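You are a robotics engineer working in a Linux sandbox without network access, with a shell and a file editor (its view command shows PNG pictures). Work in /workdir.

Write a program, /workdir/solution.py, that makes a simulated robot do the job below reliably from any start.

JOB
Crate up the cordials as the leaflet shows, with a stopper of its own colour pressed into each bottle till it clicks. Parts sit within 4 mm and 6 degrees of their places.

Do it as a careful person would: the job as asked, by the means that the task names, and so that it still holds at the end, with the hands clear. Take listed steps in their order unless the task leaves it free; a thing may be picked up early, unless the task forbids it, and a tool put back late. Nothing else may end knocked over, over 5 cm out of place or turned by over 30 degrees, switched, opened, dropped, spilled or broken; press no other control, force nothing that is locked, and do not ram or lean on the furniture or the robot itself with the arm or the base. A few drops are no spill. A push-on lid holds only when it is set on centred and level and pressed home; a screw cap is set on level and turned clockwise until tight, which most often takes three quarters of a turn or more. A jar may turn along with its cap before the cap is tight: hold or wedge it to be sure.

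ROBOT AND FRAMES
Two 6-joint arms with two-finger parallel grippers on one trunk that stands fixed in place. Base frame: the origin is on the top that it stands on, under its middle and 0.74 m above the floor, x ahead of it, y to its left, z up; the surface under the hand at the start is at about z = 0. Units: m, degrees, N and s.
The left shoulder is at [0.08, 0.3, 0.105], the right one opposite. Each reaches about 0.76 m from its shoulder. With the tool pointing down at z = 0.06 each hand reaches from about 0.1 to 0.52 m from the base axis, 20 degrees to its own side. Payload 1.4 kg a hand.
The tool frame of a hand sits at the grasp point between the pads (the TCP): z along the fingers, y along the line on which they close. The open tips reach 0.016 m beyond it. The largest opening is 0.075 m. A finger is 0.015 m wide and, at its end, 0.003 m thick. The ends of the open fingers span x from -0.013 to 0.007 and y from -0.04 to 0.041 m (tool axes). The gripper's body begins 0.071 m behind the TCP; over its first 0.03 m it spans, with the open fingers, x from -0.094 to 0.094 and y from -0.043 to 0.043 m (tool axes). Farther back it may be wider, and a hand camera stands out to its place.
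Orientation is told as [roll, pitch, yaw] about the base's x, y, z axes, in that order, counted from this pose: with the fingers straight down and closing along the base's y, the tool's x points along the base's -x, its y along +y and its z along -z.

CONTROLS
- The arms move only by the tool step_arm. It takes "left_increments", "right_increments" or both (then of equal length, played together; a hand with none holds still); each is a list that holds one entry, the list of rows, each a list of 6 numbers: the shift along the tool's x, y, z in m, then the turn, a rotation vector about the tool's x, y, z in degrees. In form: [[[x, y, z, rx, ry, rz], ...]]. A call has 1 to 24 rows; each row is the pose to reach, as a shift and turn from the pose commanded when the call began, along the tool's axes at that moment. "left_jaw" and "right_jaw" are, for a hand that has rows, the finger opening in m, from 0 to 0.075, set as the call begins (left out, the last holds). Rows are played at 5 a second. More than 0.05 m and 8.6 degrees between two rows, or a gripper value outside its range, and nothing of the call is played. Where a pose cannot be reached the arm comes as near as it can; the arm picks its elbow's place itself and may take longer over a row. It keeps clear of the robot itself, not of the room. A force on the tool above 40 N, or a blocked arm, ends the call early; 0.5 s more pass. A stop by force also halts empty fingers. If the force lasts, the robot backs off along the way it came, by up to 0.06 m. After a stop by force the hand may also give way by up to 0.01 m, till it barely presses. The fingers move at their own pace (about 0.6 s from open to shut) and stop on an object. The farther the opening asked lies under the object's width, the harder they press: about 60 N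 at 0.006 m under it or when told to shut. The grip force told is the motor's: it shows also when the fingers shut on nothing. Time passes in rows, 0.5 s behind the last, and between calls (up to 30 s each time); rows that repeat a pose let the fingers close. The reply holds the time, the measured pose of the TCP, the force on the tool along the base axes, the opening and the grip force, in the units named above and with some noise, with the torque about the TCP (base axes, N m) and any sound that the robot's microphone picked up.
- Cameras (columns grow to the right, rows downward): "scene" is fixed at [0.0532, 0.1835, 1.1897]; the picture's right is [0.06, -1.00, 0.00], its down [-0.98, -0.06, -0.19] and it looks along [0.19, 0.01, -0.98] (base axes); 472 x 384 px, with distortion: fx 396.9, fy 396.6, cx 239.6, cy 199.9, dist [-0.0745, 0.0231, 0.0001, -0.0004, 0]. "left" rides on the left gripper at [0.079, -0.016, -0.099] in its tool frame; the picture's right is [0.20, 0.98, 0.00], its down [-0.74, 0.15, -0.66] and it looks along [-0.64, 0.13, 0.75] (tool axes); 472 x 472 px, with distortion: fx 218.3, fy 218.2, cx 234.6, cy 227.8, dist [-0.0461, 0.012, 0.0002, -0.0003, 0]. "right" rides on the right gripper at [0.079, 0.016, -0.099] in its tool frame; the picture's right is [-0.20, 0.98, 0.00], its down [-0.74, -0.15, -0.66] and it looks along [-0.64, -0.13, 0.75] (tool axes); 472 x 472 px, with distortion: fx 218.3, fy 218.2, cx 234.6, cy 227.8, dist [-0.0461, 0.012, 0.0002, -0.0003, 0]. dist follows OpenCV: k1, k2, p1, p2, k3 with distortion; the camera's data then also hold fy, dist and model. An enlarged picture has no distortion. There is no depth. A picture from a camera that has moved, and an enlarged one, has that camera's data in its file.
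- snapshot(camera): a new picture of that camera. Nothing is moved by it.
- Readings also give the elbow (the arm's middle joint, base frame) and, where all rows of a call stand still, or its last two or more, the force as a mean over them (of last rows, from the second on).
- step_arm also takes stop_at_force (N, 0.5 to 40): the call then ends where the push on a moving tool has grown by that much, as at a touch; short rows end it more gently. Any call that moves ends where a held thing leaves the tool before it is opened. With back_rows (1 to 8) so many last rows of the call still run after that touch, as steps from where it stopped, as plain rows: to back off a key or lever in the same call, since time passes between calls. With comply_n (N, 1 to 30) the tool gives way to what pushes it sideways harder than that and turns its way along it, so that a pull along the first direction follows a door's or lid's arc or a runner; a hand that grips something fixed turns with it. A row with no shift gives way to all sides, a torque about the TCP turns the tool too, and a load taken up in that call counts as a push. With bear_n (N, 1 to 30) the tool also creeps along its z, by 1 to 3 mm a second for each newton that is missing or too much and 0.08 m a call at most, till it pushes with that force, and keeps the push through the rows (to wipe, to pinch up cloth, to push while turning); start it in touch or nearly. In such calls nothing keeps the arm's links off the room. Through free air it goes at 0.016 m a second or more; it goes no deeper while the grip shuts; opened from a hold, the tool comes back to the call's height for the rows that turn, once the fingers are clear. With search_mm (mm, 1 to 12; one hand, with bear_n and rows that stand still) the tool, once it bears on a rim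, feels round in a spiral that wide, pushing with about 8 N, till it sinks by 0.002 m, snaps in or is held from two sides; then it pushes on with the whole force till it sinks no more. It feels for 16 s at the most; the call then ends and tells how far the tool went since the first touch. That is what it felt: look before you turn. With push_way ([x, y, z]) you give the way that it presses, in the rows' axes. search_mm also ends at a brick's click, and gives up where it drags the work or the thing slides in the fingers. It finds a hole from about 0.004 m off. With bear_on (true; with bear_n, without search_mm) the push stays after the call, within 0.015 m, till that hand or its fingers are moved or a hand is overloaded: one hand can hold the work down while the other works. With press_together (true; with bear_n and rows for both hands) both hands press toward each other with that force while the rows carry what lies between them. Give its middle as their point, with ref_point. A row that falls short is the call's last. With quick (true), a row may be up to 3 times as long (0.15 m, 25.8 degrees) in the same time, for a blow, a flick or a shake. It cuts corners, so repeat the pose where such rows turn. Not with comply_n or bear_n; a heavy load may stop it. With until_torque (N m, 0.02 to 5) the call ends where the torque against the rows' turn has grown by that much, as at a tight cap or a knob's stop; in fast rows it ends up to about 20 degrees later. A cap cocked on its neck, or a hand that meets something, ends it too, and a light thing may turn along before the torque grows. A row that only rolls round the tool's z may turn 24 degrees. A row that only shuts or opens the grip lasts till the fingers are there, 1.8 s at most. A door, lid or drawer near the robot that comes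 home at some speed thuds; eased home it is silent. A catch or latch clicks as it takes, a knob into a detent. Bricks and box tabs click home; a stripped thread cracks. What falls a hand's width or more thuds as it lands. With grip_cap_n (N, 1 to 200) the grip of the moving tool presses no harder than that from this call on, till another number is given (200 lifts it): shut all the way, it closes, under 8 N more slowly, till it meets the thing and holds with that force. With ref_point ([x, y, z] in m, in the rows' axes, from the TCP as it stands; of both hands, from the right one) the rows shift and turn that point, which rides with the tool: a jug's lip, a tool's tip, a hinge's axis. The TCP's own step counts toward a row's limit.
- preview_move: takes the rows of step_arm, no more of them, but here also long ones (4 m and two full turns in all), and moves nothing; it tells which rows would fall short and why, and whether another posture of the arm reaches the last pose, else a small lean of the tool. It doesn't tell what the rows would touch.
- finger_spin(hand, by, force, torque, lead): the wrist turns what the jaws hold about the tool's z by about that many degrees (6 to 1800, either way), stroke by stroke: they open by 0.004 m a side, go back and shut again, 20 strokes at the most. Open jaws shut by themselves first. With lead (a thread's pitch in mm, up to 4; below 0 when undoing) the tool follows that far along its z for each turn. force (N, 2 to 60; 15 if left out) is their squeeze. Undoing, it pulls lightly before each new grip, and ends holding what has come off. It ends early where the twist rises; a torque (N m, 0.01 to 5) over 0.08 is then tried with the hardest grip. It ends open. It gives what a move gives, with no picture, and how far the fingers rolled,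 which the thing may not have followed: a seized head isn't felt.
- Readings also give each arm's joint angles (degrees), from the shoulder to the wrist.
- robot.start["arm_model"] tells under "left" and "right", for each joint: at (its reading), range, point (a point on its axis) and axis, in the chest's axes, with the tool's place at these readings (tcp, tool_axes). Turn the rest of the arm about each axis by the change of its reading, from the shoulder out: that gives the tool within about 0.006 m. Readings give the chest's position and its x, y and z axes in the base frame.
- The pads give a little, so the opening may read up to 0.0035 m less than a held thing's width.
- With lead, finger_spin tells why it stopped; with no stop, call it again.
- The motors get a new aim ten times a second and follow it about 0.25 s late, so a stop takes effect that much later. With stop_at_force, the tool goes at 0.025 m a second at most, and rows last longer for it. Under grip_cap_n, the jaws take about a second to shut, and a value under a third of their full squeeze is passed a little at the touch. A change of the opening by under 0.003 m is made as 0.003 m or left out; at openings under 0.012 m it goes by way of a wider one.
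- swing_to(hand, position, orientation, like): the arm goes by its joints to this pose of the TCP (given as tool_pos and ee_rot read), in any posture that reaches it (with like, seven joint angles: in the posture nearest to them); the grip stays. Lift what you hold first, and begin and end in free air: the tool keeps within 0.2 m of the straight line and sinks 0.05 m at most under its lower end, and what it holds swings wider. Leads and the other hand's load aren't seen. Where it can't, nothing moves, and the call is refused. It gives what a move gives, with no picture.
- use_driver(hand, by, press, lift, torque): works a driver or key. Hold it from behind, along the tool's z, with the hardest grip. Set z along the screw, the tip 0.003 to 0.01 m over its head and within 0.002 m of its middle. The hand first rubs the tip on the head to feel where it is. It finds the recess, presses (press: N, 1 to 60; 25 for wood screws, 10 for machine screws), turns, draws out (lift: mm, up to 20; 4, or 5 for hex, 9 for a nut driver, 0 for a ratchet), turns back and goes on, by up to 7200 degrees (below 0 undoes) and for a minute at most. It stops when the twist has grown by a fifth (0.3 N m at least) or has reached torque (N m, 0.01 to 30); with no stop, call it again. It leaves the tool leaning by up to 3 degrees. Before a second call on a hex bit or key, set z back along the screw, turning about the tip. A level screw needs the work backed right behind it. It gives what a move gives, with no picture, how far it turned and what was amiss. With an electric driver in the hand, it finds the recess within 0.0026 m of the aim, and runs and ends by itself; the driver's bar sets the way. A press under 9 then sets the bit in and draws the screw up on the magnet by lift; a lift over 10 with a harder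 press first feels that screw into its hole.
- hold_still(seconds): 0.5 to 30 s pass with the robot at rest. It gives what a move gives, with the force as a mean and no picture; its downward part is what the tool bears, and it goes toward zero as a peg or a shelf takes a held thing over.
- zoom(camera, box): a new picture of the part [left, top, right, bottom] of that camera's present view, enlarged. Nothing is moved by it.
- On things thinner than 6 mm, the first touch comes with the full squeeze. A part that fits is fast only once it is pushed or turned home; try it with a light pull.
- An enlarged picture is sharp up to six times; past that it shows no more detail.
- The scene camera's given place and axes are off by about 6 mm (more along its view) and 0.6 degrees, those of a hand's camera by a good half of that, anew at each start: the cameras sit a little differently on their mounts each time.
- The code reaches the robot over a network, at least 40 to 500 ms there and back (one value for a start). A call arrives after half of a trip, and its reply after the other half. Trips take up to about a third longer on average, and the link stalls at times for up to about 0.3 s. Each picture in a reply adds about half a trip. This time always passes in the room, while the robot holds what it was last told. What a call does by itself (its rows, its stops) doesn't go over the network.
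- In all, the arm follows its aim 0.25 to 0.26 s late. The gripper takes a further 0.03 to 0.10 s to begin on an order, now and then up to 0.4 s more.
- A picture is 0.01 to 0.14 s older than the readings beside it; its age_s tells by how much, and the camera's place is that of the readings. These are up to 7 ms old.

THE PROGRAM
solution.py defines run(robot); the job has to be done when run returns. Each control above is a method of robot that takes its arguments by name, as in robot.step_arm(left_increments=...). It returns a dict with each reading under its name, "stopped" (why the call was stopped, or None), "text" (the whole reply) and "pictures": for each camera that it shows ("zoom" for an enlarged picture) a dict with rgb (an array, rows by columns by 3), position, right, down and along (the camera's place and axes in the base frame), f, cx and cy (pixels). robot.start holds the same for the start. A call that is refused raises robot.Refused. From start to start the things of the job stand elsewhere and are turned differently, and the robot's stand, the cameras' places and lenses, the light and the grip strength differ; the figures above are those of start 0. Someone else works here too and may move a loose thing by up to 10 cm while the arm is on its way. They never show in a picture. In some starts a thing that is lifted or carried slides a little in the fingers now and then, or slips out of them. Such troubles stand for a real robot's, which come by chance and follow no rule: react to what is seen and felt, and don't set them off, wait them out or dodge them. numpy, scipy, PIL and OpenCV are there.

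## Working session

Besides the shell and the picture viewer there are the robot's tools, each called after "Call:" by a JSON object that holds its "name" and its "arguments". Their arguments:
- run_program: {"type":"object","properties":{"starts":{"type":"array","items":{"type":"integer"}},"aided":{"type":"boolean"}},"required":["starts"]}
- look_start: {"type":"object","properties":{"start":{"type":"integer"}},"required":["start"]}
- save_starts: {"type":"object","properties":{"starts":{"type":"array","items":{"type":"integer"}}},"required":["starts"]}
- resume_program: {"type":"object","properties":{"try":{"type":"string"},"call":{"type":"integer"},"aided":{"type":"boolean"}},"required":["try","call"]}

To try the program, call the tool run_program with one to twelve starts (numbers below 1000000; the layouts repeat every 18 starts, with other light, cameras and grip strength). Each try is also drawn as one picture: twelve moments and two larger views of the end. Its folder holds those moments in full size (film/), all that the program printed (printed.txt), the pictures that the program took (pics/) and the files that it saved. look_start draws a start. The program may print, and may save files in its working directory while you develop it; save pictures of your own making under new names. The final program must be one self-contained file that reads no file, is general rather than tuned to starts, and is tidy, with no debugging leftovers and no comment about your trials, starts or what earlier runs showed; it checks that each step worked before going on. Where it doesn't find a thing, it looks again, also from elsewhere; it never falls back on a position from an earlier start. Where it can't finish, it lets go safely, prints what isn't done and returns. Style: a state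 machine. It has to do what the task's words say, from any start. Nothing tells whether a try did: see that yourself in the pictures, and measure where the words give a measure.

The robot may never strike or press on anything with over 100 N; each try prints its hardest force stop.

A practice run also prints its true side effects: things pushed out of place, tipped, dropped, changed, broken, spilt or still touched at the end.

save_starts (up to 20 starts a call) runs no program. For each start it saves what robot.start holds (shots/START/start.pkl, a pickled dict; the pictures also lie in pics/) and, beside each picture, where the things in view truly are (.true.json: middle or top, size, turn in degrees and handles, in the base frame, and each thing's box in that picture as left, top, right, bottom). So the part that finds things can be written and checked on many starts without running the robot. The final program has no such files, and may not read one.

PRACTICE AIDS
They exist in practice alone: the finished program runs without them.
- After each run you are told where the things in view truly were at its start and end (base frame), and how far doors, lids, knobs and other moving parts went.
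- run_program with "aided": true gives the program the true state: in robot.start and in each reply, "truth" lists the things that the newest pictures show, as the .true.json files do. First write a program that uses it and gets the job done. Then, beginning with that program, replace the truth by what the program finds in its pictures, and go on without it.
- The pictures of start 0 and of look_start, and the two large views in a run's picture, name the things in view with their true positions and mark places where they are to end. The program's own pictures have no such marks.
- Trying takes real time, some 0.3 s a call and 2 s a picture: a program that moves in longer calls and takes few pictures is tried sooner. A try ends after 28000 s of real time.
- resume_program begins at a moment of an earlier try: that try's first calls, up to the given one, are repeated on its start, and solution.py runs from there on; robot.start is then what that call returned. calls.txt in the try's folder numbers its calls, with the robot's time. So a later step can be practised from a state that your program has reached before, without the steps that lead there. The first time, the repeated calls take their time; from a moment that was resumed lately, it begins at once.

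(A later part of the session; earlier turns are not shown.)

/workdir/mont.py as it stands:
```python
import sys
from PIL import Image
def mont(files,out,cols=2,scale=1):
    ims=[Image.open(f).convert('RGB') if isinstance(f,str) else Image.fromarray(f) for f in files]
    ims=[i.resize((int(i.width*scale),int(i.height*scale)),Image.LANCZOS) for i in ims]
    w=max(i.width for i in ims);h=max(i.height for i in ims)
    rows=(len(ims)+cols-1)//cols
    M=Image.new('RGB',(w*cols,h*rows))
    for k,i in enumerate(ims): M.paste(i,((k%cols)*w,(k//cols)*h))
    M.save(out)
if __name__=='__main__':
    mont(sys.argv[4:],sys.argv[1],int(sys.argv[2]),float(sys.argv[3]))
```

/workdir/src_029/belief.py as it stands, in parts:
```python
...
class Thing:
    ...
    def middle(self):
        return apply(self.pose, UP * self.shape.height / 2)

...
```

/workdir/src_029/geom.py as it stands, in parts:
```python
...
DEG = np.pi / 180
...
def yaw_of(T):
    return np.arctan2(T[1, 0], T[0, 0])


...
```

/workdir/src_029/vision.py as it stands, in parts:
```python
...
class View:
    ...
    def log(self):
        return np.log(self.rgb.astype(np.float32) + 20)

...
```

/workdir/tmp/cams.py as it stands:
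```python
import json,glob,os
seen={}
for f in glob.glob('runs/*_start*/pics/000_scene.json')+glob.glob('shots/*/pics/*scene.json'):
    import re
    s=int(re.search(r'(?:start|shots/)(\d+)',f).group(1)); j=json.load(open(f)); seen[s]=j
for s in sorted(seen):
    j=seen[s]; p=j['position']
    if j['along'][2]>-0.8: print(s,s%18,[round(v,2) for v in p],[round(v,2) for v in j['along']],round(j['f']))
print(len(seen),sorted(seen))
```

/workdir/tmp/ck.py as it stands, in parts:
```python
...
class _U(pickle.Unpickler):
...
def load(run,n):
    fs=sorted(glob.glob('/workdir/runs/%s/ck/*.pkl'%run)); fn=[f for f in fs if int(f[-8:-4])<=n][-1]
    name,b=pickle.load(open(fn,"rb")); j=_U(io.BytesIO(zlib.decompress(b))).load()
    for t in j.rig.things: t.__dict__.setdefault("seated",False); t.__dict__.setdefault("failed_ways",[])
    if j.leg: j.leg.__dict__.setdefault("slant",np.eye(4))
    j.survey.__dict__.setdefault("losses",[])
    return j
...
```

```bash
cd /workdir; grep -h "TEXT\|STOPPED" runs/029_start96/log.txt | grep -v snap | cut -c1-200; echo; ./lg 029_start100 55 135 | grep -v "glide\|fit scene 0\|THING.*\(bottle\|stopper\)\|FOUND" | cut -c1-150 | head -64
```

```text
 356  814s STOPPED stopped in row 5 (left hand): the held thing left the tool; the commanded pose is now the measured one

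 57 fit left 0.71
 57 fit right 0.43 0.61
 59 fit right 0.53
 59 CHOOSE
 59 THING leaflet [656.6 306.4 133.2] unproven
 59 THING crate [366.5 20.6 36.9] err[ 1.5 7.6 -0.1] tilt 0.1/0 
 59 THING rack [419.2 282.2 12.8] 
 59 THING block [246.1 5.2 9. ] unproven
 59 THING long divider [466.8 299.8 54.5] err[-3.2 9.8 -0.5] tilt 0.8/0 
 59 THING short divider [419.7 282.7 54.7] err[-3.3 8.7 -0.3] tilt 0.7/0 
 59 THING short divider [373.1 265.2 54.7] err[-2.9 8.2 -0.3] tilt 0.3/0 
 59 zero [ 1.6 0.1 -0.2 3.3 -0.7 -4.2] mount [ 0.2 -0.2 -4.2 0.4 0.3 0.3] sd [0.8 0.5 0.6]
 59 zero [ 1.3 0.7 -1.3 0.6 -0.9 0.5] mount [ 2.3 1.5 -3.2 0.1 -0. -0.1] sd [0.8 0.6 0.7]
 59 APPROACH long divider [466.8 299.8 54.5] left lean 28 [ 0. 0. 80.] price 1.1 to [366.5 20.6 7.9]
 61 go left [ 6. 20. -29. -7. -27. -74.] miss [0.2 1.6 1.5]
 63 fit left 0.86 0.63 0.54 0.77 0.79 0.43 0.38 0.58 0.46 0.56 0.41 0.31
 64 go left [ 6. 25. -15. -16. -27. -74.] miss [-1.6 1.3 1.3]
 64 REACH
 66 fit left long divider n163 s0.76 err[-4.2 10.3 -0.7] tilt 0.1/0
 66 fit scene long divider n123 s0.76 err[-4.7 11.5 -0.3] tilt 0.1/0
 68 fit left long divider n184 s0.76 err[-5. 11.7 0.1] tilt 0.3/0
 71 GRASP
 72 LIFT
 75 fit left long divider n150 s0.83 err[-5.8 12.4 -0.5] tilt 0.2/0 miss [ 99.1 281.9 29.7]
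 75 fit scene long divider n142 s0.83 err[-5.3 11.3 -0.5] tilt 0.2/0 miss [ 99.8 280.4 29.7]
 76 CARRY
 78 go left [-39. 17. -14. -25. -17. -34.] miss [2.6 2.7 1.6]
 78 ALIGN
 82 fit left long divider n148 s0.79 err[-0.8 11.2 0.1] tilt 0.6/0 | crate n132 s0.77 err[-0.3 11.3 -0.2] tilt 0.1/0 miss [ 2.8 2.6 85.3]
 82 fit right long divider n197 s0.80 err[ 0.4 10.3 0.5] tilt 0.7/0 | crate n204 s0.82 err[ 0.6 10.4 -0.2] tilt 0.1/0 miss [ 3.1 2.6 85.7]
 82 fit scene long divider n61 s0.88 err[ 0.4 10.4 0.5] tilt 0.7/0 | crate n182 s0.82 err[ 0.7 10.5 -0.2] tilt 0.1/0 miss [ 3. 2.5 85.7]
 89 fit left long divider n147 s0.80 err[-0.4 12.2 0.4] tilt 0.4/0 | crate n158 s0.77 err[ 0.1 11.6 -0.2] tilt 0.1/0 miss [-1.3 -0.4 71.6]
 89 fit right long divider n205 s0.77 err[ 0.3 11.6 0.7] tilt 0.4/0 | crate n200 s0.83 err[ 0.6 11.1 -0.2] tilt 0.2/0 miss [-1.1 -0.6 71.9]
 89 fit scene long divider n56 s0.83 err[ 0.4 11.5 0.7] tilt 0.4/0 | crate n185 s0.81 err[ 0.8 11.1 -0.2] tilt 0.2/0 miss [-1.1 -0.6 71.9]
 92 LOWER
```

```bash
cd /workdir; cat src/vision.py
```

```text
from belief import *

# ---------------------------------------------------------------- fitting the belief to a picture


class View:
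    """A picture, with the function that gives its camera's pose."""

    def __init__(self, picture, camera):
        self.rgb, self.camera = picture["rgb"], camera
        self.focal = np.array([picture["f"], picture.get("fy", picture["f"])])
        self.centre = np.array([picture["cx"], picture["cy"]])
        self.bulge = picture["dist"][:2] if picture.get("dist") is not None else (0, 0)
        self.size = np.array(self.rgb.shape[1::-1])

    @cached_property
    def log(self):
        return np.log(self.rgb.astype(np.float32) + 20)

    @cached_property
    def black(self):
        """Where the picture shows the robot's own black parts, or is too dark to show anything."""
        red, green, blue = np.moveaxis(cv2.blur(self.rgb, (3, 3)), -1, 0)
        grey, dark = (green < 75) & (green > 0.75 * red) & (blue > 0.9 * red), (red < 12) & (blue < 12)
        return cv2.erode(np.uint8(grey | dark), np.ones((5, 5)))

    def clear(self, Y, border=0):
        """Which points in the camera's frame are in the picture, and not in its black parts."""
        uv = self.project(Y)
        u, v = np.clip(uv + 0.5, 0, self.size - 1).astype(int).T
        return (Y[:, 2] > 0.025) & self.shows(uv, border) & (self.rgb is None or self.black[v, u] == 0)

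    def project(self, Y):
        """Pixels of points in the camera's frame."""
        xy = Y[..., :2] / np.maximum(Y[..., 2:], 1e-3)
        r2 = np.minimum((xy ** 2).sum(-1, keepdims=True), 3)
        return xy * (1 + self.bulge[0] * r2 + self.bulge[1] * r2 * r2) * self.focal + self.centre

    def pixels(self, X):
        return self.project(apply(inv(self.camera()[0]), X))

    def rays(self, uv):
        """Directions in the base frame through these pixels."""
        xy = bent = (uv - self.centre) / self.focal
        for _ in range(4):
            r2 = (xy ** 2).sum(-1, keepdims=True)
            xy = bent / (1 + self.bulge[0] * r2 + self.bulge[1] * r2 * r2)
        return np.c_[xy, np.ones(len(xy))] @ self.camera()[0][:3, :3].T

    def shows(self, uv, border=0):
        return ((uv >= border) & (uv <= self.size - 1 - border)).all(-1)


def behind_balls(eye, X, balls):
    """Which points are hidden from the eye by any of the balls (x, y, z, radius)."""
    centres, radii = balls[:, :3] - eye, balls[:, 3]
    apart = norm(centres) > radii + 0.005
    centres, radii = centres[apart], radii[apart]
    depth = norm(X - eye)
    along = np.clip(unit(X - eye) @ centres.T, 0, depth[:, None])
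    gaps = (centres ** 2).sum(1) - 2 * along * (unit(X - eye) @ centres.T) + along ** 2
    return (gaps < radii ** 2).any(1)


def hidden(eye, X, things, balls, owner=None):
    covered = behind_balls(eye, X, balls)
    rays = unit(X - eye)
    for thing in things:
        to_middle = thing.middle - eye
        near = ~covered & (to_middle @ to_middle - (rays @ to_middle) ** 2 < (thing.shape.radius + 0.005) ** 2)
        if near.any():
            back = inv(thing.pose)
            margin = -0.0007 if thing is owner else 0.001
            covered[near] = thing.shape.hides(apply(back, eye), apply(back, X[near]), margin)
    return covered


class Outline:
    """The samples of one thing's edges that a view should show."""
    SPACING = 8

    def __init__(self, view, thing, things, balls):
        self.view, self.thing = view, thing
        C, T = view.camera()[0], thing.pose
        self.scale = view.focal[0] / max(norm(thing.middle - C[:3, 3]), 0.05)
        edges = thing.shape.edges(apply(inv(T), C[:3, 3]), self.SPACING / self.scale)
        self.samples = np.concatenate(edges + [np.zeros((0, 12))])
        self.edge = np.repeat(np.arange(len(edges)), [len(e) for e in edges])
        X = apply(T, self.samples[:, :3])
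        seen = view.clear(apply(inv(C), X), 5)
        if seen.any():
            seen[seen] = ~hidden(C[:3, 3], X[seen], things, balls, thing)
        self.samples, self.edge = self.samples[seen], self.edge[seen]

    def linearise(self, C, camera_jacobian):
        """Finds pixels and normals, and how they shift with the thing's own small motion against the camera."""
        T, jacobian = self.thing.frame()
        self.from_errors = adjoint(inv(T)) @ (jacobian - camera_jacobian)
        M, X = inv(C) @ T, self.samples[:, :3]
        Y = apply(M, X)
        self.uv = self.view.project(Y)
        G = (self.view.project(Y[:, None] + 1e-5 * M[:3, :3].T) - self.uv[:, None]) / 1e-5
        tangent = unit(np.einsum("nji,nj->ni", G, self.samples[:, 3:6]))
        self.normal = np.c_[-tangent[:, 1], tangent[:, 0]]
        g = np.einsum("nji,ni->nj", G, self.normal)
        flip = np.where((g * self.samples[:, 6:9]).sum(1) < 0, -1, 1)[:, None]
        self.normal, g = self.normal * flip, g * flip
        self.slopes, self.ray = np.c_[g, np.cross(X, g)], np.r_[X.mean(0) - inv(M)[:3, 3], 0, 0, 0]

    def strengths(self, reach):
        """How well the picture shows each sample's edge at every half pixel along its normal."""
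        offsets, beside = np.arange(-reach - 5, reach + 5.1, 0.5), np.array([-2.5, -0.8, 0.8, 2.5])
        tangent = self.normal[:, ::-1] * [1, -1]
        uv = self.uv[:, None, None] + offsets[:, None, None] * self.normal[:, None, None]
        uv = (uv + beside[:, None] * tangent[:, None, None]).astype(np.float32).reshape(len(self.uv), -1, 2)
        colour = cv2.remap(self.view.log, uv, None, cv2.INTER_LINEAR, borderMode=cv2.BORDER_REPLICATE)
        colour = colour.reshape(len(uv), len(offsets), len(beside), 3).mean(2)
        fine = 2 * ndimage.gaussian_filter1d(colour, 1.6, axis=1, order=1)
        sharp = fine - 2 * ndimage.gaussian_filter1d(colour.mean(2, keepdims=True), 6, axis=1, order=1)
        change = self.samples[:, None, 9:]
        signed = np.minimum((fine * change).sum(-1), (sharp * change).sum(-1))
        unsigned = 0.7 * norm(sharp) * ((fine * sharp).sum(-1) > 0)
        return np.where(change.any(-1), np.maximum(signed, 0), unsigned)[:, 10:-10]

    def match(self, window):
        """Finds the edge near each sample: its offset in pixels and how far it can be trusted."""
        strength, window = self.strengths(5), window * (1 + 0.00025 * min(self.scale, 5000))
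        offsets = np.arange(-4.5, 4.6, 0.5)
        before, at, after = strength[:, :-2], strength[:, 1:-1], strength[:, 2:]
        merit = np.sqrt(at) * np.exp(-0.5 * (offsets / window) ** 2) * ((at > before) & (at >= after))
        pick = np.arange(len(at)), merit.argmax(1)
        a, b, c = before[pick], at[pick] * (merit[pick] > 0), after[pick]
        self.offset = offsets[pick[1]] + np.clip(0.25 * (a - c) / np.minimum(a - 2 * b + c, -1e-9), -0.25, 0.25)
        self.trust = b * b / (b * b + 0.02 ** 2) / (1 + (self.offset / window) ** 2) ** 2

    def information(self):
        """Normal equations of the matches.

        The samples of one edge share a bias, so they count for less; so does what the size tells of the distance.
        """
        shared = 0.25 ** 2 + (0.00012 * self.scale) ** 2
        weight = self.trust / (0.35 ** 2 + shared * np.bincount(self.edge, self.trust)[self.edge])
        H, g = self.slopes.T @ (self.slopes * weight[:, None]), self.slopes.T @ (weight * self.offset)
        doubt = self.ray * self.thing.shape.size_doubt
        discount = np.eye(6) - np.outer(H @ doubt, doubt) / (1 + doubt @ H @ doubt)
        return discount @ H, discount @ g

    @property
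    def support(self):
        return self.trust.mean() if len(self.edge) else 0.0


def stacked(outlines, view):
    C, jacobian = view.camera()
    for outline in outlines:
        outline.linearise(C, jacobian)
    return np.concatenate([outline.from_errors for outline in outlines])


def coarse_change(belief, view, outlines, rng):
    """Searches the likely errors for those that bring the most samples on to edges."""
    A = stacked(outlines, view)
    variances, axes = np.linalg.eigh(A @ belief.covariance @ A.T)
    sigmas = np.sqrt(np.maximum(variances, 1e-14))
    shifts = np.concatenate([o.slopes @ (axes * sigmas)[6 * k:6 * k + 6] for k, o in enumerate(outlines)])
    effects, ways = np.linalg.eigh(shifts.T @ shifts / len(shifts))
    ways = ways[:, effects > 0.4 ** 2][:, -9:]
    if not ways.size:
        return np.zeros(Belief.SIZE)
    shifts = shifts @ ways
    extent, count = np.sqrt((shifts ** 2).sum(1).mean()), ways.shape[1]
    reach = int(np.clip(3.5 * extent, 6, 70))
    strength = np.concatenate([o.strengths(reach) for o in outlines])
    strength = strength / (strength + 0.05)
    rows = np.arange(len(shifts)) * strength.shape[1]
    tries = np.r_[np.zeros((1, count)), rng.normal(size=(min(2500, int(300 * extent) + 200), count)) * 1.2]
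    for blur in [b for b in (8, 5.6, 4, 2.8, 2, 1.4, 1, 0.7) if b < max(extent * 0.6, 1.1)]:
        soft = ndimage.gaussian_filter1d(strength, 2 * blur, axis=1, mode="constant").ravel()
        places = np.clip(((tries @ shifts.T + reach) * 2 + 0.5).astype(int), 0, strength.shape[1] - 1)
        best = tries[np.argsort(0.001 * (tries ** 2).sum(1) - soft[places + rows].mean(1))[:40]]
        scatter = np.linalg.cholesky(np.linalg.inv(2 * np.eye(count) + 4 * shifts.T @ shifts / len(rows) / blur ** 2))
        tries = np.r_[best, best[(40 * rng.random(500) ** 2).astype(int)] + rng.normal(size=(500, count)) @ scatter.T]
    return belief.covariance @ A.T @ (axes / sigmas) @ ways @ best[0]


def fit_view(belief, view, wanted, things, balls, rng, search=True):
    """Corrects the belief so that the wanted things match the view. Returns their outlines, with their support."""
    def outlines_now():
        covering = balls()
        return [o for o in (Outline(view, t, things, covering) for t in wanted) if len(o.edge) >= 6]

    before, change = belief.values(), np.zeros(Belief.SIZE)
    outlines = outlines_now()
    if outlines and search:
        change = coarse_change(belief, view, outlines, rng)
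        belief.shift(before, change)
        outlines = outlines_now()
    used, gain = outlines, None
    for window in (2, 1.5, 1.2, 1) if outlines else ():
        stacked(outlines, view)
        for outline in outlines:
            outline.match(window)
        used = [o for o in outlines if o.support > (0.25 if window < 1.3 else 0.1)]
        if not used:
            break
        A = np.concatenate([o.from_errors for o in used])
        H, g = np.zeros((len(A), len(A))), np.zeros(len(A))
        for k, outline in enumerate(used):
            H[6 * k:6 * k + 6, 6 * k:6 * k + 6], g[6 * k:6 * k + 6] = outline.information()
        PA = belief.covariance @ A.T
        gain = np.linalg.solve((np.eye(len(A)) + H @ A @ PA).T, PA.T).T
        change = gain @ (g + H @ A @ change)
        belief.shift(before, change)
    if used:
        covariance = belief.covariance - gain @ H @ PA.T
        belief.covariance = (covariance + covariance.T) / 2
    else:
        belief.shift(before, np.zeros(Belief.SIZE))
    return outlines
```

```bash
cd /workdir; ./lg 029_start100 92 200 | grep -v "fit scene 0" | cut -c1-140 | awk '/glide/{n++; if(n>16) next} {print}' | grep -v "fit \(scene\|right\)" | head -62
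```

```text
 92 glide l miss [-0.4 -0. -0. ] h 72.0 push 0.0 F [ 4. -4. 3.] jaw 2.9 tilt 0.1
 92 LOWER
 93 glide l miss [-1.4 1.4 0.1] h 67.1 push 0.0 F [ 3. -2. 2.] jaw 2.9 tilt 0.1
 94 glide l miss [-1.6 1.1 4.4] h 66.4 push 0.0 F [ 0. -0. 4.] jaw 2.9 tilt 0.1
 95 glide l miss [ 2.7 -3. 22.4] h 60.4 push 0.0 F [ 0. -2. 12.] jaw 2.9 tilt 2.7
 96 glide l miss [-0.5 0.4 0.6] h 66.0 push 0.0 F [-3. 4. -3.] jaw 2.9 tilt 0.5
 97 glide l miss [ 0.8 -0.7 -0.7] h 64.7 push 0.0 F [ 1. -1. 2.] jaw 2.9 tilt 0.2
 98 glide l miss [-0.5 0.7 -0.7] h 64.7 push 0.0 F [ 2. -1. 0.] jaw 2.9 tilt 0.2
 99 glide l miss [-0.6 0.9 -0.5] h 59.2 push 0.0 F [ 2. -1. 0.] jaw 2.9 tilt 0.2
 100 glide l miss [ 1.4 -1.5 21.8] h 57.4 push 0.0 F [ 1. -2. 9.] jaw 2.9 tilt 2.4
 101 glide l miss [-0.1 -2.4 6. ] h 56.4 push 2.5 F [-3. 1. 3.] jaw 2.9 tilt 0.8
 102 glide l miss [-0.6 0.8 0.6] h 62.0 push 0.0 F [-3. 2. -2.] jaw 2.9 tilt 0.3
 103 glide l miss [0.1 1. 1.2] h 62.6 push 0.0 F [ 2. -1. 1.] jaw 2.9 tilt 0.2
 104 glide l miss [-0.5 0.7 0.6] h 62.1 push 0.0 F [ 4. -2. 2.] jaw 2.9 tilt 0.2
 105 glide l miss [-0.1 0.5 -1.2] h 55.9 push 0.0 F [ 4. -3. 2.] jaw 2.9 tilt 0.1
 106 glide l miss [ 3.8 -4.8 14.3] h 47.3 push 0.0 F [-1. -0. 8.] jaw 2.9 tilt 2.3
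 107 glide l miss [-1. -1.5 -0.4] h 51.9 push 0.0 F [-4. 2. -3.] jaw 2.9 tilt 0.3
 171 TROUBLE the long divider does not go into its place
 171 RECOVER
 171 LIFT
 175 fit left long divider n148 s0.17 err[ 2.9 -3.5 -6.2] tilt 0.5/28 | crate n139 s0.53 err[ 0.5 11.4 -0.2] tilt 0.2/0 miss [ 1.7 1.9 78. ]
 175 BETTER long divider [ 4.1 1.3 -14.7 0.7 -9.3 0.2] err[ 2.9 -3.3 -6.2] tilt 0.5/28
 175 fit left long divider n127 s0.23 err[ 3. -0.6 -21.4] tilt 9.7/28 | crate n147 s0.50 err[ 0.4 11.4 -0.2] tilt 0.2/0 miss [ 4.1 -1.8 63.4
 175 fit left long divider n148 s0.16 err[ 2.8 -3.6 -6.4] tilt 0.5/28 | crate n138 s0.52 err[ 0.3 11.5 -0.2] tilt 0.2/0 miss [ 1.7 1.6 77.8]
 175 BETTER long divider [ 9.9 -1.7 -2.4 -1.3 -8.4 0.4] err[ 2.7 -3.5 -6.4] tilt 0.6/28
 175 fit left long divider n142 s0.15 err[ 2.5 -6.9 -9.1] tilt 8.8/28 | crate n144 s0.50 err[-0.1 11.9 -0.2] tilt 0.2/0 miss [ 2.6 -8.3 75.6
 175 TROUBLE the long divider is not seen in the fingers
 175 RECOVER
 175 LIFT
 179 fit left long divider n148 s0.17 err[ 3. -3.4 -6.2] tilt 0.2/29 | crate n141 s0.52 err[ 0.5 11.3 -0.2] tilt 0.2/0 miss [ 0.5 3.2 79. ]
 179 fit left long divider n146 s0.17 err[ 2.9 -3.5 -6.4] tilt 0.2/29 | crate n141 s0.52 err[ 0.4 11.4 -0.2] tilt 0.2/0 miss [ 0.6 2.9 78.8]
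 179 BETTER long divider [ -4.2 0.6 43.5 -0.1 -12. 1.2] err[ 2.9 -3.5 -6.4] tilt 0.2/29
 179 fit left long divider n146 s0.13 err[-0.1 9.3 35.8] tilt 12.3/29 | crate n89 s0.64 err[ 0.8 11.3 -0.2] tilt 0.2/0 miss [ -0.4 7.2 122. 
 179 TROUBLE the long divider is not seen in the fingers
 179 RECOVER
 179 LIFT
 183 fit left long divider n147 s0.18 err[ 2.6 -2.9 -7.1] tilt 0.2/29 | crate n143 s0.50 err[ 0.3 11.4 -0.2] tilt 0.2/0 miss [ 0.3 3.6 79.1]
 183 BETTER long divider [-41.7 -1.4 -2.7 -0.6 23.4 0.2] err[ 2.6 -2.7 -7. ] tilt 0.2/29
 183 fit left long divider n164 s0.35 err[ -5.5 22.3 -13.9] tilt 26.3/29 | crate n97 s0.69 err[-0.3 11.8 -0.2] tilt 0.2/0 miss [-12.5 46.7 7
 183 fit left long divider n147 s0.19 err[ 2.2 -2.9 -7.4] tilt 0.3/29 | crate n138 s0.49 err[-0.1 11.8 -0.2] tilt 0.2/0 miss [ 0.4 3.1 78.8]
 184 CARRY
 186 go left [ 8. 24. -14. -16. -29. -74.] miss [ 0.1 -0.5 0. ]
 186 ALIGN
 190 fit left long divider n151 s0.33 err[-5. 4.8 -7.7] tilt 0.7/27 miss [ 1. 1.5 30.7]
 190 BETTER long divider [-16.6 -2. -9.6 -1.2 6.7 0.8] err[-4.5 4.5 -7.4] tilt 0.6/27
 190 fit left long divider n144 s0.39 err[-10.1 15.5 -20.2] tilt 6.0/27 miss [-6.6 16.1 18.5]
 190 fit left long divider n152 s0.32 err[-5. 3.6 -6.2] tilt 1.7/27 miss [-0. 2.8 32.2]
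 190 BETTER long divider [-10.8 -1. -17.4 -0.7 3.8 0.6] err[-4.9 3.9 -6. ] tilt 1.7/27
 190 fit left long divider n123 s0.34 err[ -9.4 13.1 -24.7] tilt 5.0/27 miss [-5.7 14.3 13.9]
 190 LOWER
```

```bash
cd /workdir; for r in 104 107; do grep -n "TROUBLE" runs/029_start$r/log.txt | cut -c1-100; done; n=$(grep -m1 "TROUBLE" runs/029_start104/log.txt | awk '{print $1}'); ./lg 029_start104 $((n-9)) $((n+75)) | grep -v "glide\|fit \w* 0" | cut -c1-140 | head -50
```

```text
928: 774 1368s TROUBLE the rhubarb stopper is not where it was
998: 875 1570s TROUBLE the rhubarb stopper is not where it was
1054: 971 1749s TROUBLE the rhubarb stopper is not seen in the fingers
1061: 974 1752s TROUBLE the rhubarb stopper is not seen in the fingers
1068: 977 1754s TROUBLE the rhubarb stopper is not seen in the fingers
435: 386  812s TROUBLE the plum bottle does not sit right
679: 595 1218s TROUBLE the rhubarb stopper is not where it was
 767 VERIFY
 769 fit left stopper n52 s0.77 err[-0.8 7.6 -1.5] tilt 1.2/0
 769 fit right stopper n41 s0.73 err[-0.9 7.3 -1.1] tilt 0.7/0
 769 CHOOSE
 769 APPROACH rhubarb stopper [233. 258. 14.4] left lean 28 [ 0. 0. 26.4] price 0.7 to [378.3 77.7 157.9]
 770 go left [-35. -38. 17. -8. 23. 51.] miss [ 0.1 -1.3 0.7]
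 773 go left [-34. -37. 52. -32. 23. 51.] miss [-1.6 0.7 -0.3]
 773 REACH
 774 TRUTH NEW pink stopper [186. 329. 15.] 177.0 180
 774 fit left stopper n71 s0.01 err[ 47. -71. -0.6] tilt 0.0/180
 774 fit left stopper n73 s0.01 err[ 47. -71. -0.6] tilt 0.0/180
 774 NEG rhubarb stopper left seen 1.00 match -0.99 n71 s0.01 err[ 47. -71. -0.6] tilt 0.0/180
 774 LOST rhubarb stopper [233. 258. 14.4]
 774 TROUBLE the rhubarb stopper is not where it was
 774 RECOVER
 776 SEARCH
 789 fit scene 
 799 FOUND rhubarb stopper right [188.7 319.7 14.5] err[ 2.7 -9.3 -0.5] tilt 0.0/180
 806 fit left stopper n34 s0.02 err[ 2.2 -8.5 -0.5] tilt 0.0/180
 806 fit right stopper n34 s0.10 err[ 2.4 -8.6 -0.5] tilt 0.0/180
 806 fit left stopper n29 s0.06 err[ 2.2 -8.5 -0.5] tilt 0.0/180
 806 fit right stopper n34 s0.08 err[ 2.2 -8.5 -0.5] tilt 0.0/180
 806 NEG rhubarb stopper left seen 1.00 match -0.37 n34 s0.02 err[ 2.4 -8.6 -0.5] tilt 0.0/180
 806 LOST rhubarb stopper [188.4 320.4 14.5]
 820 fit scene 
 820 FOUND rhubarb stopper scene [145.6 677.2 13. ] err[-40.4 348.2 -2. ] tilt 62.7/180
 830 NEG rhubarb stopper right seen 1.00 match -0.63 n14 s0.09 err[-40.4 348.2 -2. ] tilt 62.7/180
 832 fit right stopper n22 s0.11 err[-40.4 348.2 -2. ] tilt 62.7/180
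 832 fit scene stopper n32 s0.25 err[-38.8 347.4 -2. ] tilt 66.1/180
 832 BETTER rhubarb stopper [ 8.7 -21. 18.2 -83. -1.9 38.8] err[-38.8 347.4 -2. ] tilt 66.1/180
 832 fit right stopper n26 s0.17 err[-48.2 343. -2. ] tilt 63.7/180
 832 fit scene stopper n37 s0.42 err[-48.7 342.9 -2. ] tilt 63.4/180
 832 fit right stopper n22 s0.10 err[-40.4 348.2 -2. ] tilt 62.7/180
 832 fit scene stopper n32 s0.29 err[-39. 347.4 -2. ] tilt 65.5/180
 832 BETTER rhubarb stopper [ 8.7 -20.9 18. -82.3 -1.5 39.1] err[-39. 347.4 -2. ] tilt 65.5/180
 832 fit right stopper n24 s0.19 err[-48.3 343. -2. ] tilt 63.7/180
 832 fit scene stopper n37 s0.42 err[-48.7 342.9 -2. ] tilt 63.4/180
 832 NEG rhubarb stopper right seen 1.00 match -0.72 n26 s0.17 err[-48.7 342.9 -2. ] tilt 63.4/180
 832 LOST rhubarb stopper [137.3 671.9 13. ]
 834 FOUND rhubarb stopper right [185. 319.9 14.5] err[-1. -9.1 -0.5] tilt 0.0/180
 838 fit left stopper n49 s0.03 err[-1. -9.1 -0.5] tilt 0.0/180
 838 fit right stopper n34 s0.11 err[-1. -9.1 -0.5] tilt 0.0/180
 838 fit left stopper n51 s0.09 err[-1. -9.1 -0.5] tilt 0.0/180
 838 fit right stopper n35 s0.37 err[ 2.2 -12.1 -0.5] tilt 0.0/180
 838 NEG rhubarb stopper left seen 1.00 match -0.33 n51 s0.09 err[ 2.2 -12.1 -0.5] tilt 0.0/180
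 838 LOST rhubarb stopper [188.2 316.9 14.5]
```

```bash
cd /workdir; ./lg 029_start104 868 1010 | grep -v "glide\|fit \w* 0" | cut -c1-135 | awk '$1<880||$1>955' | head -56; ./lg 029_start107 590 600 | grep -v "glide\|fit \w* 0" | cut -c1-135|head
```

```text
 869 go right [ 40. 17. -34. -8. -1. 58.] miss [1.6 1.8 0.2]
 871 go left [ 69. 7. -17. -9. 34. 90.] miss [ 1. -4.3 1.1]
 874 go left [ 69. 21. 5. -26. 34. 90.] miss [-2.7 0.9 0.1]
 874 REACH
 875 fit left stopper n66 s0.12 err[-51.3 352.7 0. ] tilt 88.8/180
 875 fit left stopper n64 s0.11 err[-51.3 352.7 0. ] tilt 88.8/180
 875 LOST rhubarb stopper [134.7 681.7 15. ]
 875 TROUBLE the rhubarb stopper is not where it was
 875 RECOVER
 877 SEARCH
 956 fit left stopper n90 s0.64 err[ 6.2 11.3 -1.1] tilt 179.0/180
 959 GRASP
 960 LIFT
 962 fit left stopper n69 s0.62 err[ 6.8 11.3 -0.2] tilt 178.7/180 miss [ 18.2 440.4 27.3]
 963 CARRY
 967 go left [-93. 38. -11. -23. 25. -85.] miss [ 3.3 0.4 -0.9]
 967 ALIGN
 971 fit left stopper n78 s0.67 err[-3.4 11.8 -1. ] tilt 179.2/179 miss [ 1.8 1.1 30.4]
 971 fit scene stopper n28 s0.59 err[-3.9 11.3 -2.5] tilt 179.7/179 miss [ 1.2 0.5 29. ]
 971 NEG rhubarb stopper scene seen 0.49 match -0.83 n28 s0.59 err[-3.9 11.3 -2.5] tilt 179.7/179
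 971 TROUBLE the rhubarb stopper is not seen in the fingers
 971 RECOVER
 971 LIFT
 974 fit left stopper n66 s0.75 err[-3.3 11.8 -2.2] tilt 179.6/179 miss [ 0.7 0.1 31.3]
 974 fit scene stopper n24 s0.61 err[-3.4 11.6 -2.1] tilt 179.5/179 miss [ 0.5 -0.1 31.4]
 974 NEG rhubarb stopper scene seen 0.49 match -0.83 n24 s0.61 err[-3.4 11.6 -2.1] tilt 179.5/179
 974 TROUBLE the rhubarb stopper is not seen in the fingers
 974 RECOVER
 974 LIFT
 977 fit left stopper n64 s0.69 err[-3.1 11. -2.1] tilt 178.9/179 miss [-1.2 -1.6 34.4]
 977 fit scene stopper n25 s0.72 err[-3. 10.9 -1.4] tilt 178.8/179 miss [-1.2 -1.7 35.1]
 977 NEG rhubarb stopper scene seen 0.49 match -0.82 n25 s0.72 err[-3. 10.9 -1.4] tilt 178.8/179
 977 TROUBLE the rhubarb stopper is not seen in the fingers
 977 RECOVER
 977 LIFT
 980 fit left stopper n69 s0.58 err[-3.3 11.2 -1.4] tilt 178.2/179 miss [-3.7 -2.4 37.1]
 980 fit scene stopper n25 s0.67 err[-3.4 11.1 -1.4] tilt 178.5/179 miss [-3.6 -2.4 37.1]
 980 NEG rhubarb stopper scene seen 0.49 match -0.83 n25 s0.67 err[-3.4 11.1 -1.4] tilt 178.5/179
 981 CARRY
 984 go left [ 41. -8. 46. -18. -13. 32.] miss [-1.2 -1.8 -0.9]
 984 ALIGN
 987 fit left stopper n83 s0.60 err[ 5.5 12.5 0.1] tilt 178.8/179 miss [-1.7 -0.7 31.7]
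 990 fit left stopper n85 s0.57 err[ 5.7 12. -0.9] tilt 179.2/178 miss [-0.5 0.5 19.7]
 991 LOWER
 998 RELEASE
1001 VERIFY
1002 fit left stopper n90 s0.69 err[ 5.6 10.7 -0.6] tilt 179.0/180
1002 CHOOSE
1002 APPROACH rhubarb stopper [192.6 329.7 14.4] left lean 155 [ 0. 0. 15.4] price 19.6 to [245. 241.6 21.5]
1004 go right [ 44. 24. -45. -8. 35. 37.] miss [ 2.2 -5.9 -2.1]
1007 go left [-27. -14. 40. -8. 13. -32.] miss [-0.6 -1. 0.9]
1010 go left [-27. -8. 46. -17. 13. -32.] miss [ 1. -2.1 -0. ]
1010 REACH
 591 go right [-12. -23. 18. -38. 1. 2.] miss [2.2 1.4 1.5]
 594 go right [-12. -24. 56. -74. 2. 2.] miss [-0.1 1.2 -0.8]
 594 REACH
 595 TRUTH NEW pink stopper [ 307. -404. 15.] -44.0 180
 595 fit right stopper n75 s0.04 err[46. 36.8 -0. ] tilt 0.0/180
 595 fit right stopper n72 s0.04 err[46. 36.8 -0. ] tilt 0.0/180
 595 NEG rhubarb stopper right seen 1.00 match -0.63 n75 s0.04 err[46. 36.8 -0. ] tilt 0.0/180
 595 LOST rhubarb stopper [ 353. -367.2 15. ]
 595 TROUBLE the rhubarb stopper is not where it was
 595 RECOVER
```

```bash
cd /workdir; cat > tmp/t60.py <<'E'
from ck import *
import ck
rows={}
for d in sorted(glob.glob('runs/02[1259]_start*')+glob.glob('runs/019_start*')):
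    s=int(d.split('start')[1]); fs=sorted(glob.glob(d+'/ck/*.pkl'))
    for f in fs[1:4]:
        name,b=pickle.load(open(f,'rb'))
        if name=='choose': break
    try: j=ck._U(io.BytesIO(zlib.decompress(b))).load()
    except Exception as e: continue
    L,_,R,B=j.survey.furniture
    f=lambda t,m:'(%4.0f %4.0f %4.0f)'%(*(t.middle[:2]*1e3),(yaw_of(t.pose)/DEG+m/2)%m-m/2) if t.found else '--'
    rows.setdefault(s%18,[]).append('%d L%s B%s'%(s,f(L,360),f(B,180)))
for k in sorted(rows): print(k,' | '.join(rows[k]))
E
./py tmp/t60.py | sed 's/  */ /g'; grep -n "class Block" -A22 src/shapes.py;  grep -n "class Rack" -A14 src/shapes.py
```

```text
0 36 L( 662 545 3) B( 241 204 -90) | 72 L( 648 535 3) B( 226 194 -90) | 90 L( 667 540 3) B( 248 198 -90)
1 37 L( 622 461 8) B( 242 103 -90) | 55 L( 614 469 8) B-- | 73 L( 605 460 8) B-- | 91 L( 627 446 8) B--
2 56 L( 634 309 1) B( 248 6 -89) | 74 L( 630 318 2) B( 248 9 -89) | 92 L( 639 312 2) B( 255 7 -89)
3 57 L( 632 296 0) B( 270 -33 -87) | 75 L( 631 272 -1) B( 263 -49 -88) | 93 L( 638 269 -1) B( 270 -51 -88)
4 58 L( 660 132 5) B( 248 -101 89) | 76 L( 650 125 5) B( 242 -109 89) | 94 L( 655 140 6) B( 248 -99 -90)
5 41 L( 638 436 5) B( 214 124 89) | 59 L( 652 431 4) B( 226 120 89) | 77 L( 646 432 5) B( 222 119 90) | 95 L( 656 439 4) B( 230 128 89)
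6 78 L( 646 528 0) B( 251 204 -90) | 96 L( 642 532 -0) B( 246 212 90)
7 43 L( 614 533 8) B( 227 209 88) | 61 L( 642 547 8) B( 260 218 89) | 79 L( 632 533 7) B( 245 210 88) | 97 L( 630 554 9) B( 250 224 89)
8 44 L( 369 341 48) B( 309 -190 -46) | 62 L-- B( 310 -186 -46) | 80 L( 364 340 48) B( 303 -191 -46) | 98 L-- B( 315 -180 -45)
9 45 L( 641 532 1) B( 243 200 -90) | 81 L( 644 534 1) B( 246 203 90) | 99 L-- B( 256 188 90)
10 64 L( 653 299 3) B( 241 1 -89) | 82 L( 658 298 2) B( 244 3 -90) | 100 L( 657 306 3) B( 246 5 -89)
11 83 L( 648 373 1) B( 235 108 -90) | 101 L( 682 229 1) B( 257 -14 90)
12 66 L( 634 80 8) B( 252 -201 89) | 84 L( 634 104 10) B( 259 -187 -89) | 102 L( 634 97 10) B( 259 -195 -89)
13 49 L-- B( 237 -102 90) | 67 L( 633 203 1) B( 230 -113 89) | 85 L( 643 216 -0) B( 237 -102 90) | 103 L-- B( 246 -137 89)
14 50 L( 640 335 -5) B( 245 13 -88) | 68 L( 642 353 -4) B( 253 22 -86) | 86 L( 639 338 -5) B( 245 13 -87) | 104 L( 645 341 -6) B( 241 29 -89)
15 69 L( 602 170 -2) B( 185 -103 -90) | 87 L( 607 182 -3) B( 190 -92 -90) | 105 L( 609 188 -1) B( 195 -92 -89)
16 52 L( 630 45 3) B( 234 -211 -90) | 88 L( 631 56 3) B( 235 -199 90) | 106 L( 646 69 4) B( 255 -194 -89)
17 53 L( 619 155 6) B( 244 -96 90) | 71 L( 620 143 5) B( 243 -106 89) | 89 L( 622 144 5) B( 244 -102 89) | 107 L( 628 134 5) B( 250 -112 89)
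169:class Block(Shape):
170-    """The bar with holes that lies on the table. It is only kept clear of."""
171-    half, height, radius, pitch, hole = (0.145, 0.02), 0.018, 0.147, 0.048, 0.0098
172-
173-    def __init__(self):
174-        L, W = self.half
175-        self.solids = [box((-L, L), (-W, W), (0, self.height))]
176-
177-    def marks(self, step):
178-        hole = ring_edge(self.hole, self.height, np.arange(8) * np.pi / 4, (1, 0), LIGHTER)
179-        holes = [hole + np.eye(12)[0] * self.pitch * k for k in np.arange(6) - 2.5]
180-        return frame_edges(*self.half, self.height, step, 1) + holes
181-
182-
183-class Leaflet(Shape):
184-    """A board that faces along -x and leans back on a prop."""
185-    half, height, radius, front, ridge, back = 0.2103, 0.2663, 0.27, -0.0972, 0.0507, 0.0965
186-
187-    def __init__(self):
188-        self.solids = [Solid([(x, y, z) for x, z in ((self.front, 0), (self.ridge, self.height), (self.back, 0))
189-                              for y in (-self.half, self.half)])]
190-
191-    def marks(self, step):
120:class Rack(Shape):
121-    """The stand that the dividers come in."""
122-    half, floor, height, radius, pitch = (0.095, 0.066), 0.012, 0.026, 0.117, 0.05
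123-
124-    def __init__(self):
125-        L, W = self.half
126-        self.solids = [box((-L, L), (-W, W), (0, self.floor))]
127-        self.solids += [box((-L, L), k * self.pitch + s * np.array([0.0028, 0.0088]), (self.floor, self.height))
128-                        for k in (-1, 0, 1) for s in (-1, 1)]
129-
130-    def marks(self, step):
131-        return frame_edges(*self.half, self.floor, step, 0)
132-
133-
134-class Divider(Shape):
```

Call:
{"name": "save_starts", "arguments": {"starts": [137,139,155,157,173,175,191,193,209,211,227,229,245,247,263,265,281,283,299,301]}}

```text
shots/137: start.pkl, pics/000_scene.true.json, pics/000_right.true.json, pics/000_left.true.json
shots/139: start.pkl, pics/000_scene.true.json, pics/000_right.true.json, pics/000_left.true.json
shots/155: start.pkl, pics/000_scene.true.json, pics/000_right.true.json, pics/000_left.true.json
shots/157: start.pkl, pics/000_scene.true.json, pics/000_right.true.json, pics/000_left.true.json
shots/173: start.pkl, pics/000_scene.true.json, pics/000_right.true.json, pics/000_left.true.json
shots/175: start.pkl, pics/000_scene.true.json, pics/000_right.true.json, pics/000_left.true.json
shots/191: start.pkl, pics/000_scene.true.json, pics/000_right.true.json, pics/000_left.true.json
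shots/193: start.pkl, pics/000_scene.true.json, pics/000_right.true.json, pics/000_left.true.json
shots/209: start.pkl, pics/000_scene.true.json, pics/000_right.true.json, pics/000_left.true.json
shots/211: start.pkl, pics/000_scene.true.json, pics/000_right.true.json, pics/000_left.true.json
shots/227: start.pkl, pics/000_scene.true.json, pics/000_right.true.json, pics/000_left.true.json
shots/229: start.pkl, pics/000_scene.true.json, pics/000_right.true.json, pics/000_left.true.json
shots/245: start.pkl, pics/000_scene.true.json, pics/000_right.true.json, pics/000_left.true.json
shots/247: start.pkl, pics/000_scene.true.json, pics/000_right.true.json, pics/000_left.true.json
shots/263: start.pkl, pics/000_scene.true.json, pics/000_right.true.json, pics/000_left.true.json
shots/265: start.pkl, pics/000_scene.true.json, pics/000_right.true.json, pics/000_left.true.json
shots/281: start.pkl, pics/000_scene.true.json, pics/000_right.true.json, pics/000_left.true.json
shots/283: start.pkl, pics/000_scene.true.json, pics/000_right.true.json, pics/000_left.true.json
shots/299: start.pkl, pics/000_scene.true.json, pics/000_right.true.json, pics/000_left.true.json
shots/301: start.pkl, pics/000_scene.true.json, pics/000_right.true.json, pics/000_left.true.json
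```

```bash
cd /workdir; ./py tmp/cams.py | awk '$1>127' | cut -c1-80 | head -20; cat > tmp/t61.py <<'E'
import glob,re,collections
st=collections.defaultdict(list)
for f in sorted(glob.glob('runs/02[1259]_start*/log.txt')):
    name=None; n=None
    for l in open(f):
        w=l.split()
        if len(w)>3 and w[2]=='APPROACH': name=' '.join(w[3:5]) if w[4]=='divider' else w[4] if w[4] in('bottle','stopper') else w[3]
        if len(w)==3 and w[2]=='LOWER': n=0
        elif n is not None and w[2]=='glide': n+=1
        elif n is not None and w[2] in('RELEASE','PRESS','TROUBLE'): st[name].append((n,w[2]=='TROUBLE',f.split('/')[1][:12])); n=None
for k,v in st.items():
    ns=sorted(x[0] for x in v); print(k,len(v),'median',ns[len(ns)//2],'p90',ns[int(len(ns)*.9)],'worst',[(x[0],x[2][4:])+('T',)*x[1] for x in sorted(v)[-9:]])
E
./py tmp/t61.py; cat tmp/recorder.py; cat dev.py | head -70; cat tmp/fits.py
```

```text
137 11 [-0.25, -0.55, 0.5] [0.68, 0.61, -0.4] 392
139 13 [-0.11, -0.62, 0.93] [0.43, 0.47, -0.77] 447
155 11 [0.1, 0.93, 0.51] [0.36, -0.82, -0.44] 460
193 13 [-0.51, -0.87, 0.93] [0.64, 0.53, -0.56] 487
209 11 [-0.25, 1.09, 0.71] [0.53, -0.73, -0.43] 487
227 11 [-0.43, 1.76, 1.35] [0.39, -0.75, -0.54] 487
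229 13 [-0.02, -0.67, 0.93] [0.33, 0.53, -0.78] 408
long divider 53 median 9 p90 46 worst [(14, 'start103'), (17, 'start100'), (45, 'start100', 'T'), (46, 'start102', 'T'), (48, 'start102', 'T'), (48, 'start102', 'T'), (51, 'start102', 'T'), (58, 'start102', 'T'), (79, 'start100', 'T')]
short divider 88 median 13 p90 14 worst [(14, 'start100'), (14, 'start104'), (14, 'start105'), (14, 'start106'), (14, 'start107'), (14, 'start96'), (14, 'start97'), (14, 'start99'), (20, 'start104')]
bottle 270 median 11 p90 12 worst [(12, 'start97'), (12, 'start97'), (12, 'start99'), (12, 'start99'), (12, 'start99'), (12, 'start99'), (15, 'start83'), (16, 'start82'), (29, 'start91')]
stopper 286 median 6 p90 7 worst [(7, 'start96'), (7, 'start96'), (7, 'start97'), (7, 'start99'), (14, 'start77'), (16, 'start75'), (42, 'start78', 'T'), (44, 'start78', 'T'), (44, 'start78', 'T')]


# ---- dev recorder
import pickle as _pickle, time as _time, traceback as _tb
class _Rec:
    def __init__(s, robot):
        s._r = robot; s.start = robot.start; s.Refused = robot.Refused; s.log = [('start', {}, robot.start)]
    def __getattr__(s, name):
        def f(**kw):
            try: r = getattr(s._r, name)(**kw)
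            except s.Refused as e:
                s.log.append((name, kw, str(e))); raise
            c = dict(r); c['pictures'] = {k: {a: b for a, b in p.items() if a != 'rgb'} for k, p in r.get('pictures', {}).items()}
            s.log.append((name, kw, c)); return r
        return f
_run = run
def run(robot):
    r = _Rec(robot); t = _time.process_time()
    try: _run(r)
    except Exception as e: print('CRASH', repr(e), [(f.name, f.lineno) for f in _tb.extract_tb(e.__traceback__) if f.name not in ('g', 'f', 'run')])
    finally:
        _pickle.dump(r.log, open('rec.pkl', 'wb')); print('calls', len(r.log), 'cpu %.0f' % (_time.process_time() - t))
import sys;sys.path.insert(0,'/workdir/src')
import numpy as np, cv2, pickle, json, glob
from scipy.spatial.transform import Rotation as Rot
from mont import mont
np.set_printoptions(precision=4,suppress=True,linewidth=170)
def camR(p):
    R=np.array([p['right'],p['down'],p['along']]).T
    u,_,vt=np.linalg.svd(R); return u@vt
def proj(p,X,R=None,t=None):
    R=camR(p) if R is None else R; t=np.array(p['position']) if t is None else t
    Y=(np.atleast_2d(X)-t)@R
    z=np.maximum(Y[:,2],1e-3);x=Y[:,0]/z;y=Y[:,1]/z
    if p.get('dist') is not None:
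        k1,k2,p1,p2,_=p['dist']; r2=np.minimum(x*x+y*y,3); d=1+k1*r2+k2*r2*r2
        x,y=x*d+2*p1*x*y+p2*(r2+2*x*x),y*d+p1*(r2+2*y*y)+2*p2*x*y
    return np.c_[p['f']*x+p['cx'],p.get('fy',p['f'])*y+p['cy']]
def Rz(d):
    return Rot.from_euler('z',d,degrees=True).as_matrix()
def box_edges(c,size,yaw):
    s=np.array(size)/2; V=np.array([[i,j,k] for i in(-1,1) for j in(-1,1) for k in(-1,1)])*s
    V=V@Rz(yaw).T+c
    return [(V[a],V[b]) for a in range(8) for b in range(a) if bin(a^b).count('1')==1]
def draw(img,p,segs,col=(0,255,0),R=None,t=None,sc=1):
    for a,b in segs:
        X=a+np.linspace(0,1,12)[:,None]*(b-a)
        uv=(proj(p,X,R,t)+0.5)*sc-0.5
        if np.abs(uv).max()<5000: cv2.polylines(img,[np.round(uv*16).astype(np.int32)],False,col,1,cv2.LINE_AA,4)
def circle(c,r,n=16):
    a=np.linspace(0,2*np.pi,n+1); P=np.c_[r*np.cos(a),r*np.sin(a),0*a]+c
    return list(zip(P[:-1],P[1:]))
def truth(i):
    T={}
    for c in ['scene','left','right']:
        for x in json.load(open(f'/workdir/shots/{i}/pics/000_{c}.true.json'))['things']:
            T[(x['name'],tuple(x['centre']))]=x
    return list(T.values())
def truth_segs(T):
    S=[]
    for x in T:
        c=np.array(x['centre'])
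        if 'stopper' in x['name']: S+=circle([c[0],c[1],0.029],0.015)
        elif 'bottle' in x['name']: S+=circle([c[0],c[1],0.165],0.013)+circle([c[0],c[1],0.0],0.026)
        elif 'leaf' not in x['name']: S+=box_edges(c,x['size'],x['yaw'])
    return S
def pics(run):
    log=pickle.load(open(glob.glob(f'/workdir/runs/{run}')[0]+'/log.pkl','rb')); out=[]; last=log[0][2]
    for n,kw,r in log:
        if 'left_tool_pos' in r: last=r
        if n=='start': continue
        for k,p in r['pictures'].items():
            p=dict(p); p['cam']=kw.get('camera',k); p['r']=last; p['zoom']=k=='zoom'; out.append(p)
    return log,out
def overlay(view,outlines,sc=2,r=1.0):
    from geom import inv
    im=cv2.resize(view.rgb,None,fx=sc,fy=sc,interpolation=cv2.INTER_CUBIC)
    C,J=view.camera()
    for o in outlines:
        o.linearise(C,J); o.match(1)
        for u,t in zip((o.uv+.5)*sc-.5,o.trust):
            cv2.circle(im,tuple(np.round(u*16).astype(int)),int(16*r),(0,255,0) if t>.4 else (0,80,255),-1,cv2.LINE_AA,4)
    return im
FLAV=dict(purple='plum',yellow='apple',pink='rhubarb',plum='plum',apple='apple',rhubarb='rhubarb')
def ortho(view,O,U,V,ur,vr,res=1e-4,grid=.005):
    us=np.arange(ur[0],ur[1],res);vs=np.arange(vr[1],vr[0],-res)
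    X=np.array(O)+us[None,:,None]*np.array(U)+vs[:,None,None]*np.array(V)
    uv=view.pixels(X.reshape(-1,3)).reshape(len(vs),len(us),2).astype(np.float32)
    im=cv2.remap(view.rgb,uv,None,cv2.INTER_CUBIC); im=np.clip(im*1.25,0,255).astype(np.uint8); ov=im.copy()
    for u in np.arange(np.ceil(ur[0]/grid),ur[1]/grid)*grid:
        x=int(round((u-ur[0])/res));cv2.line(ov,(x,0),(x,len(vs)),(0,255,255),1);cv2.putText(im,'%d'%round(u*1e3),(x+1,10),0,.35,(0,255,255))
    for v in np.arange(np.ceil(vr[0]/grid),vr[1]/grid)*grid:
# usage: fits.py run n1 n2 ... [s=scale] [c=cols]: overlays of the fits made at these call numbers (all pictures since the previous fit)
import sys; sys.path.insert(0,'/workdir')
from dev import *
a=sys.argv[1:]; opt={x[0]:float(x[2:]) for x in a if '=' in x}; a=[x for x in a if '=' not in x]
R=Replay(a[0]); marks=pickle.load(open(R.dir+'/marks.pkl','rb')); ims=[]
off=opt.get('o',0)
for n in map(int,a[1:]):
    k=int(n-off); cam=R.log[k][1].get('camera'); im=cv2.imread(R.files[k])[...,::-1].copy(); sc=opt.get('s',1.0)*400/im.shape[1]
    im=cv2.resize(im,None,fx=sc,fy=sc,interpolation=cv2.INTER_AREA)
    ms=[m for m in marks if m[0]>=n and m[1]==cam]; ms=[m for m in ms if m[0]==ms[0][0]] if ms else []
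    for uv,tr in (ms[-1][2].values() if ms else []):
        for u,t in zip((uv+.5)*sc-.5,tr): cv2.circle(im,tuple(np.round(u*16).astype(int)),14,(0,255,0) if t>.4 else (0,80,255),-1,cv2.LINE_AA,4)
    cv2.putText(im,'%d %s'%(n,cam),(3,14),0,.5,(255,255,0)); ims.append(im)
mont(ims,'tmp/a.png',int(opt.get('c',3)))
```

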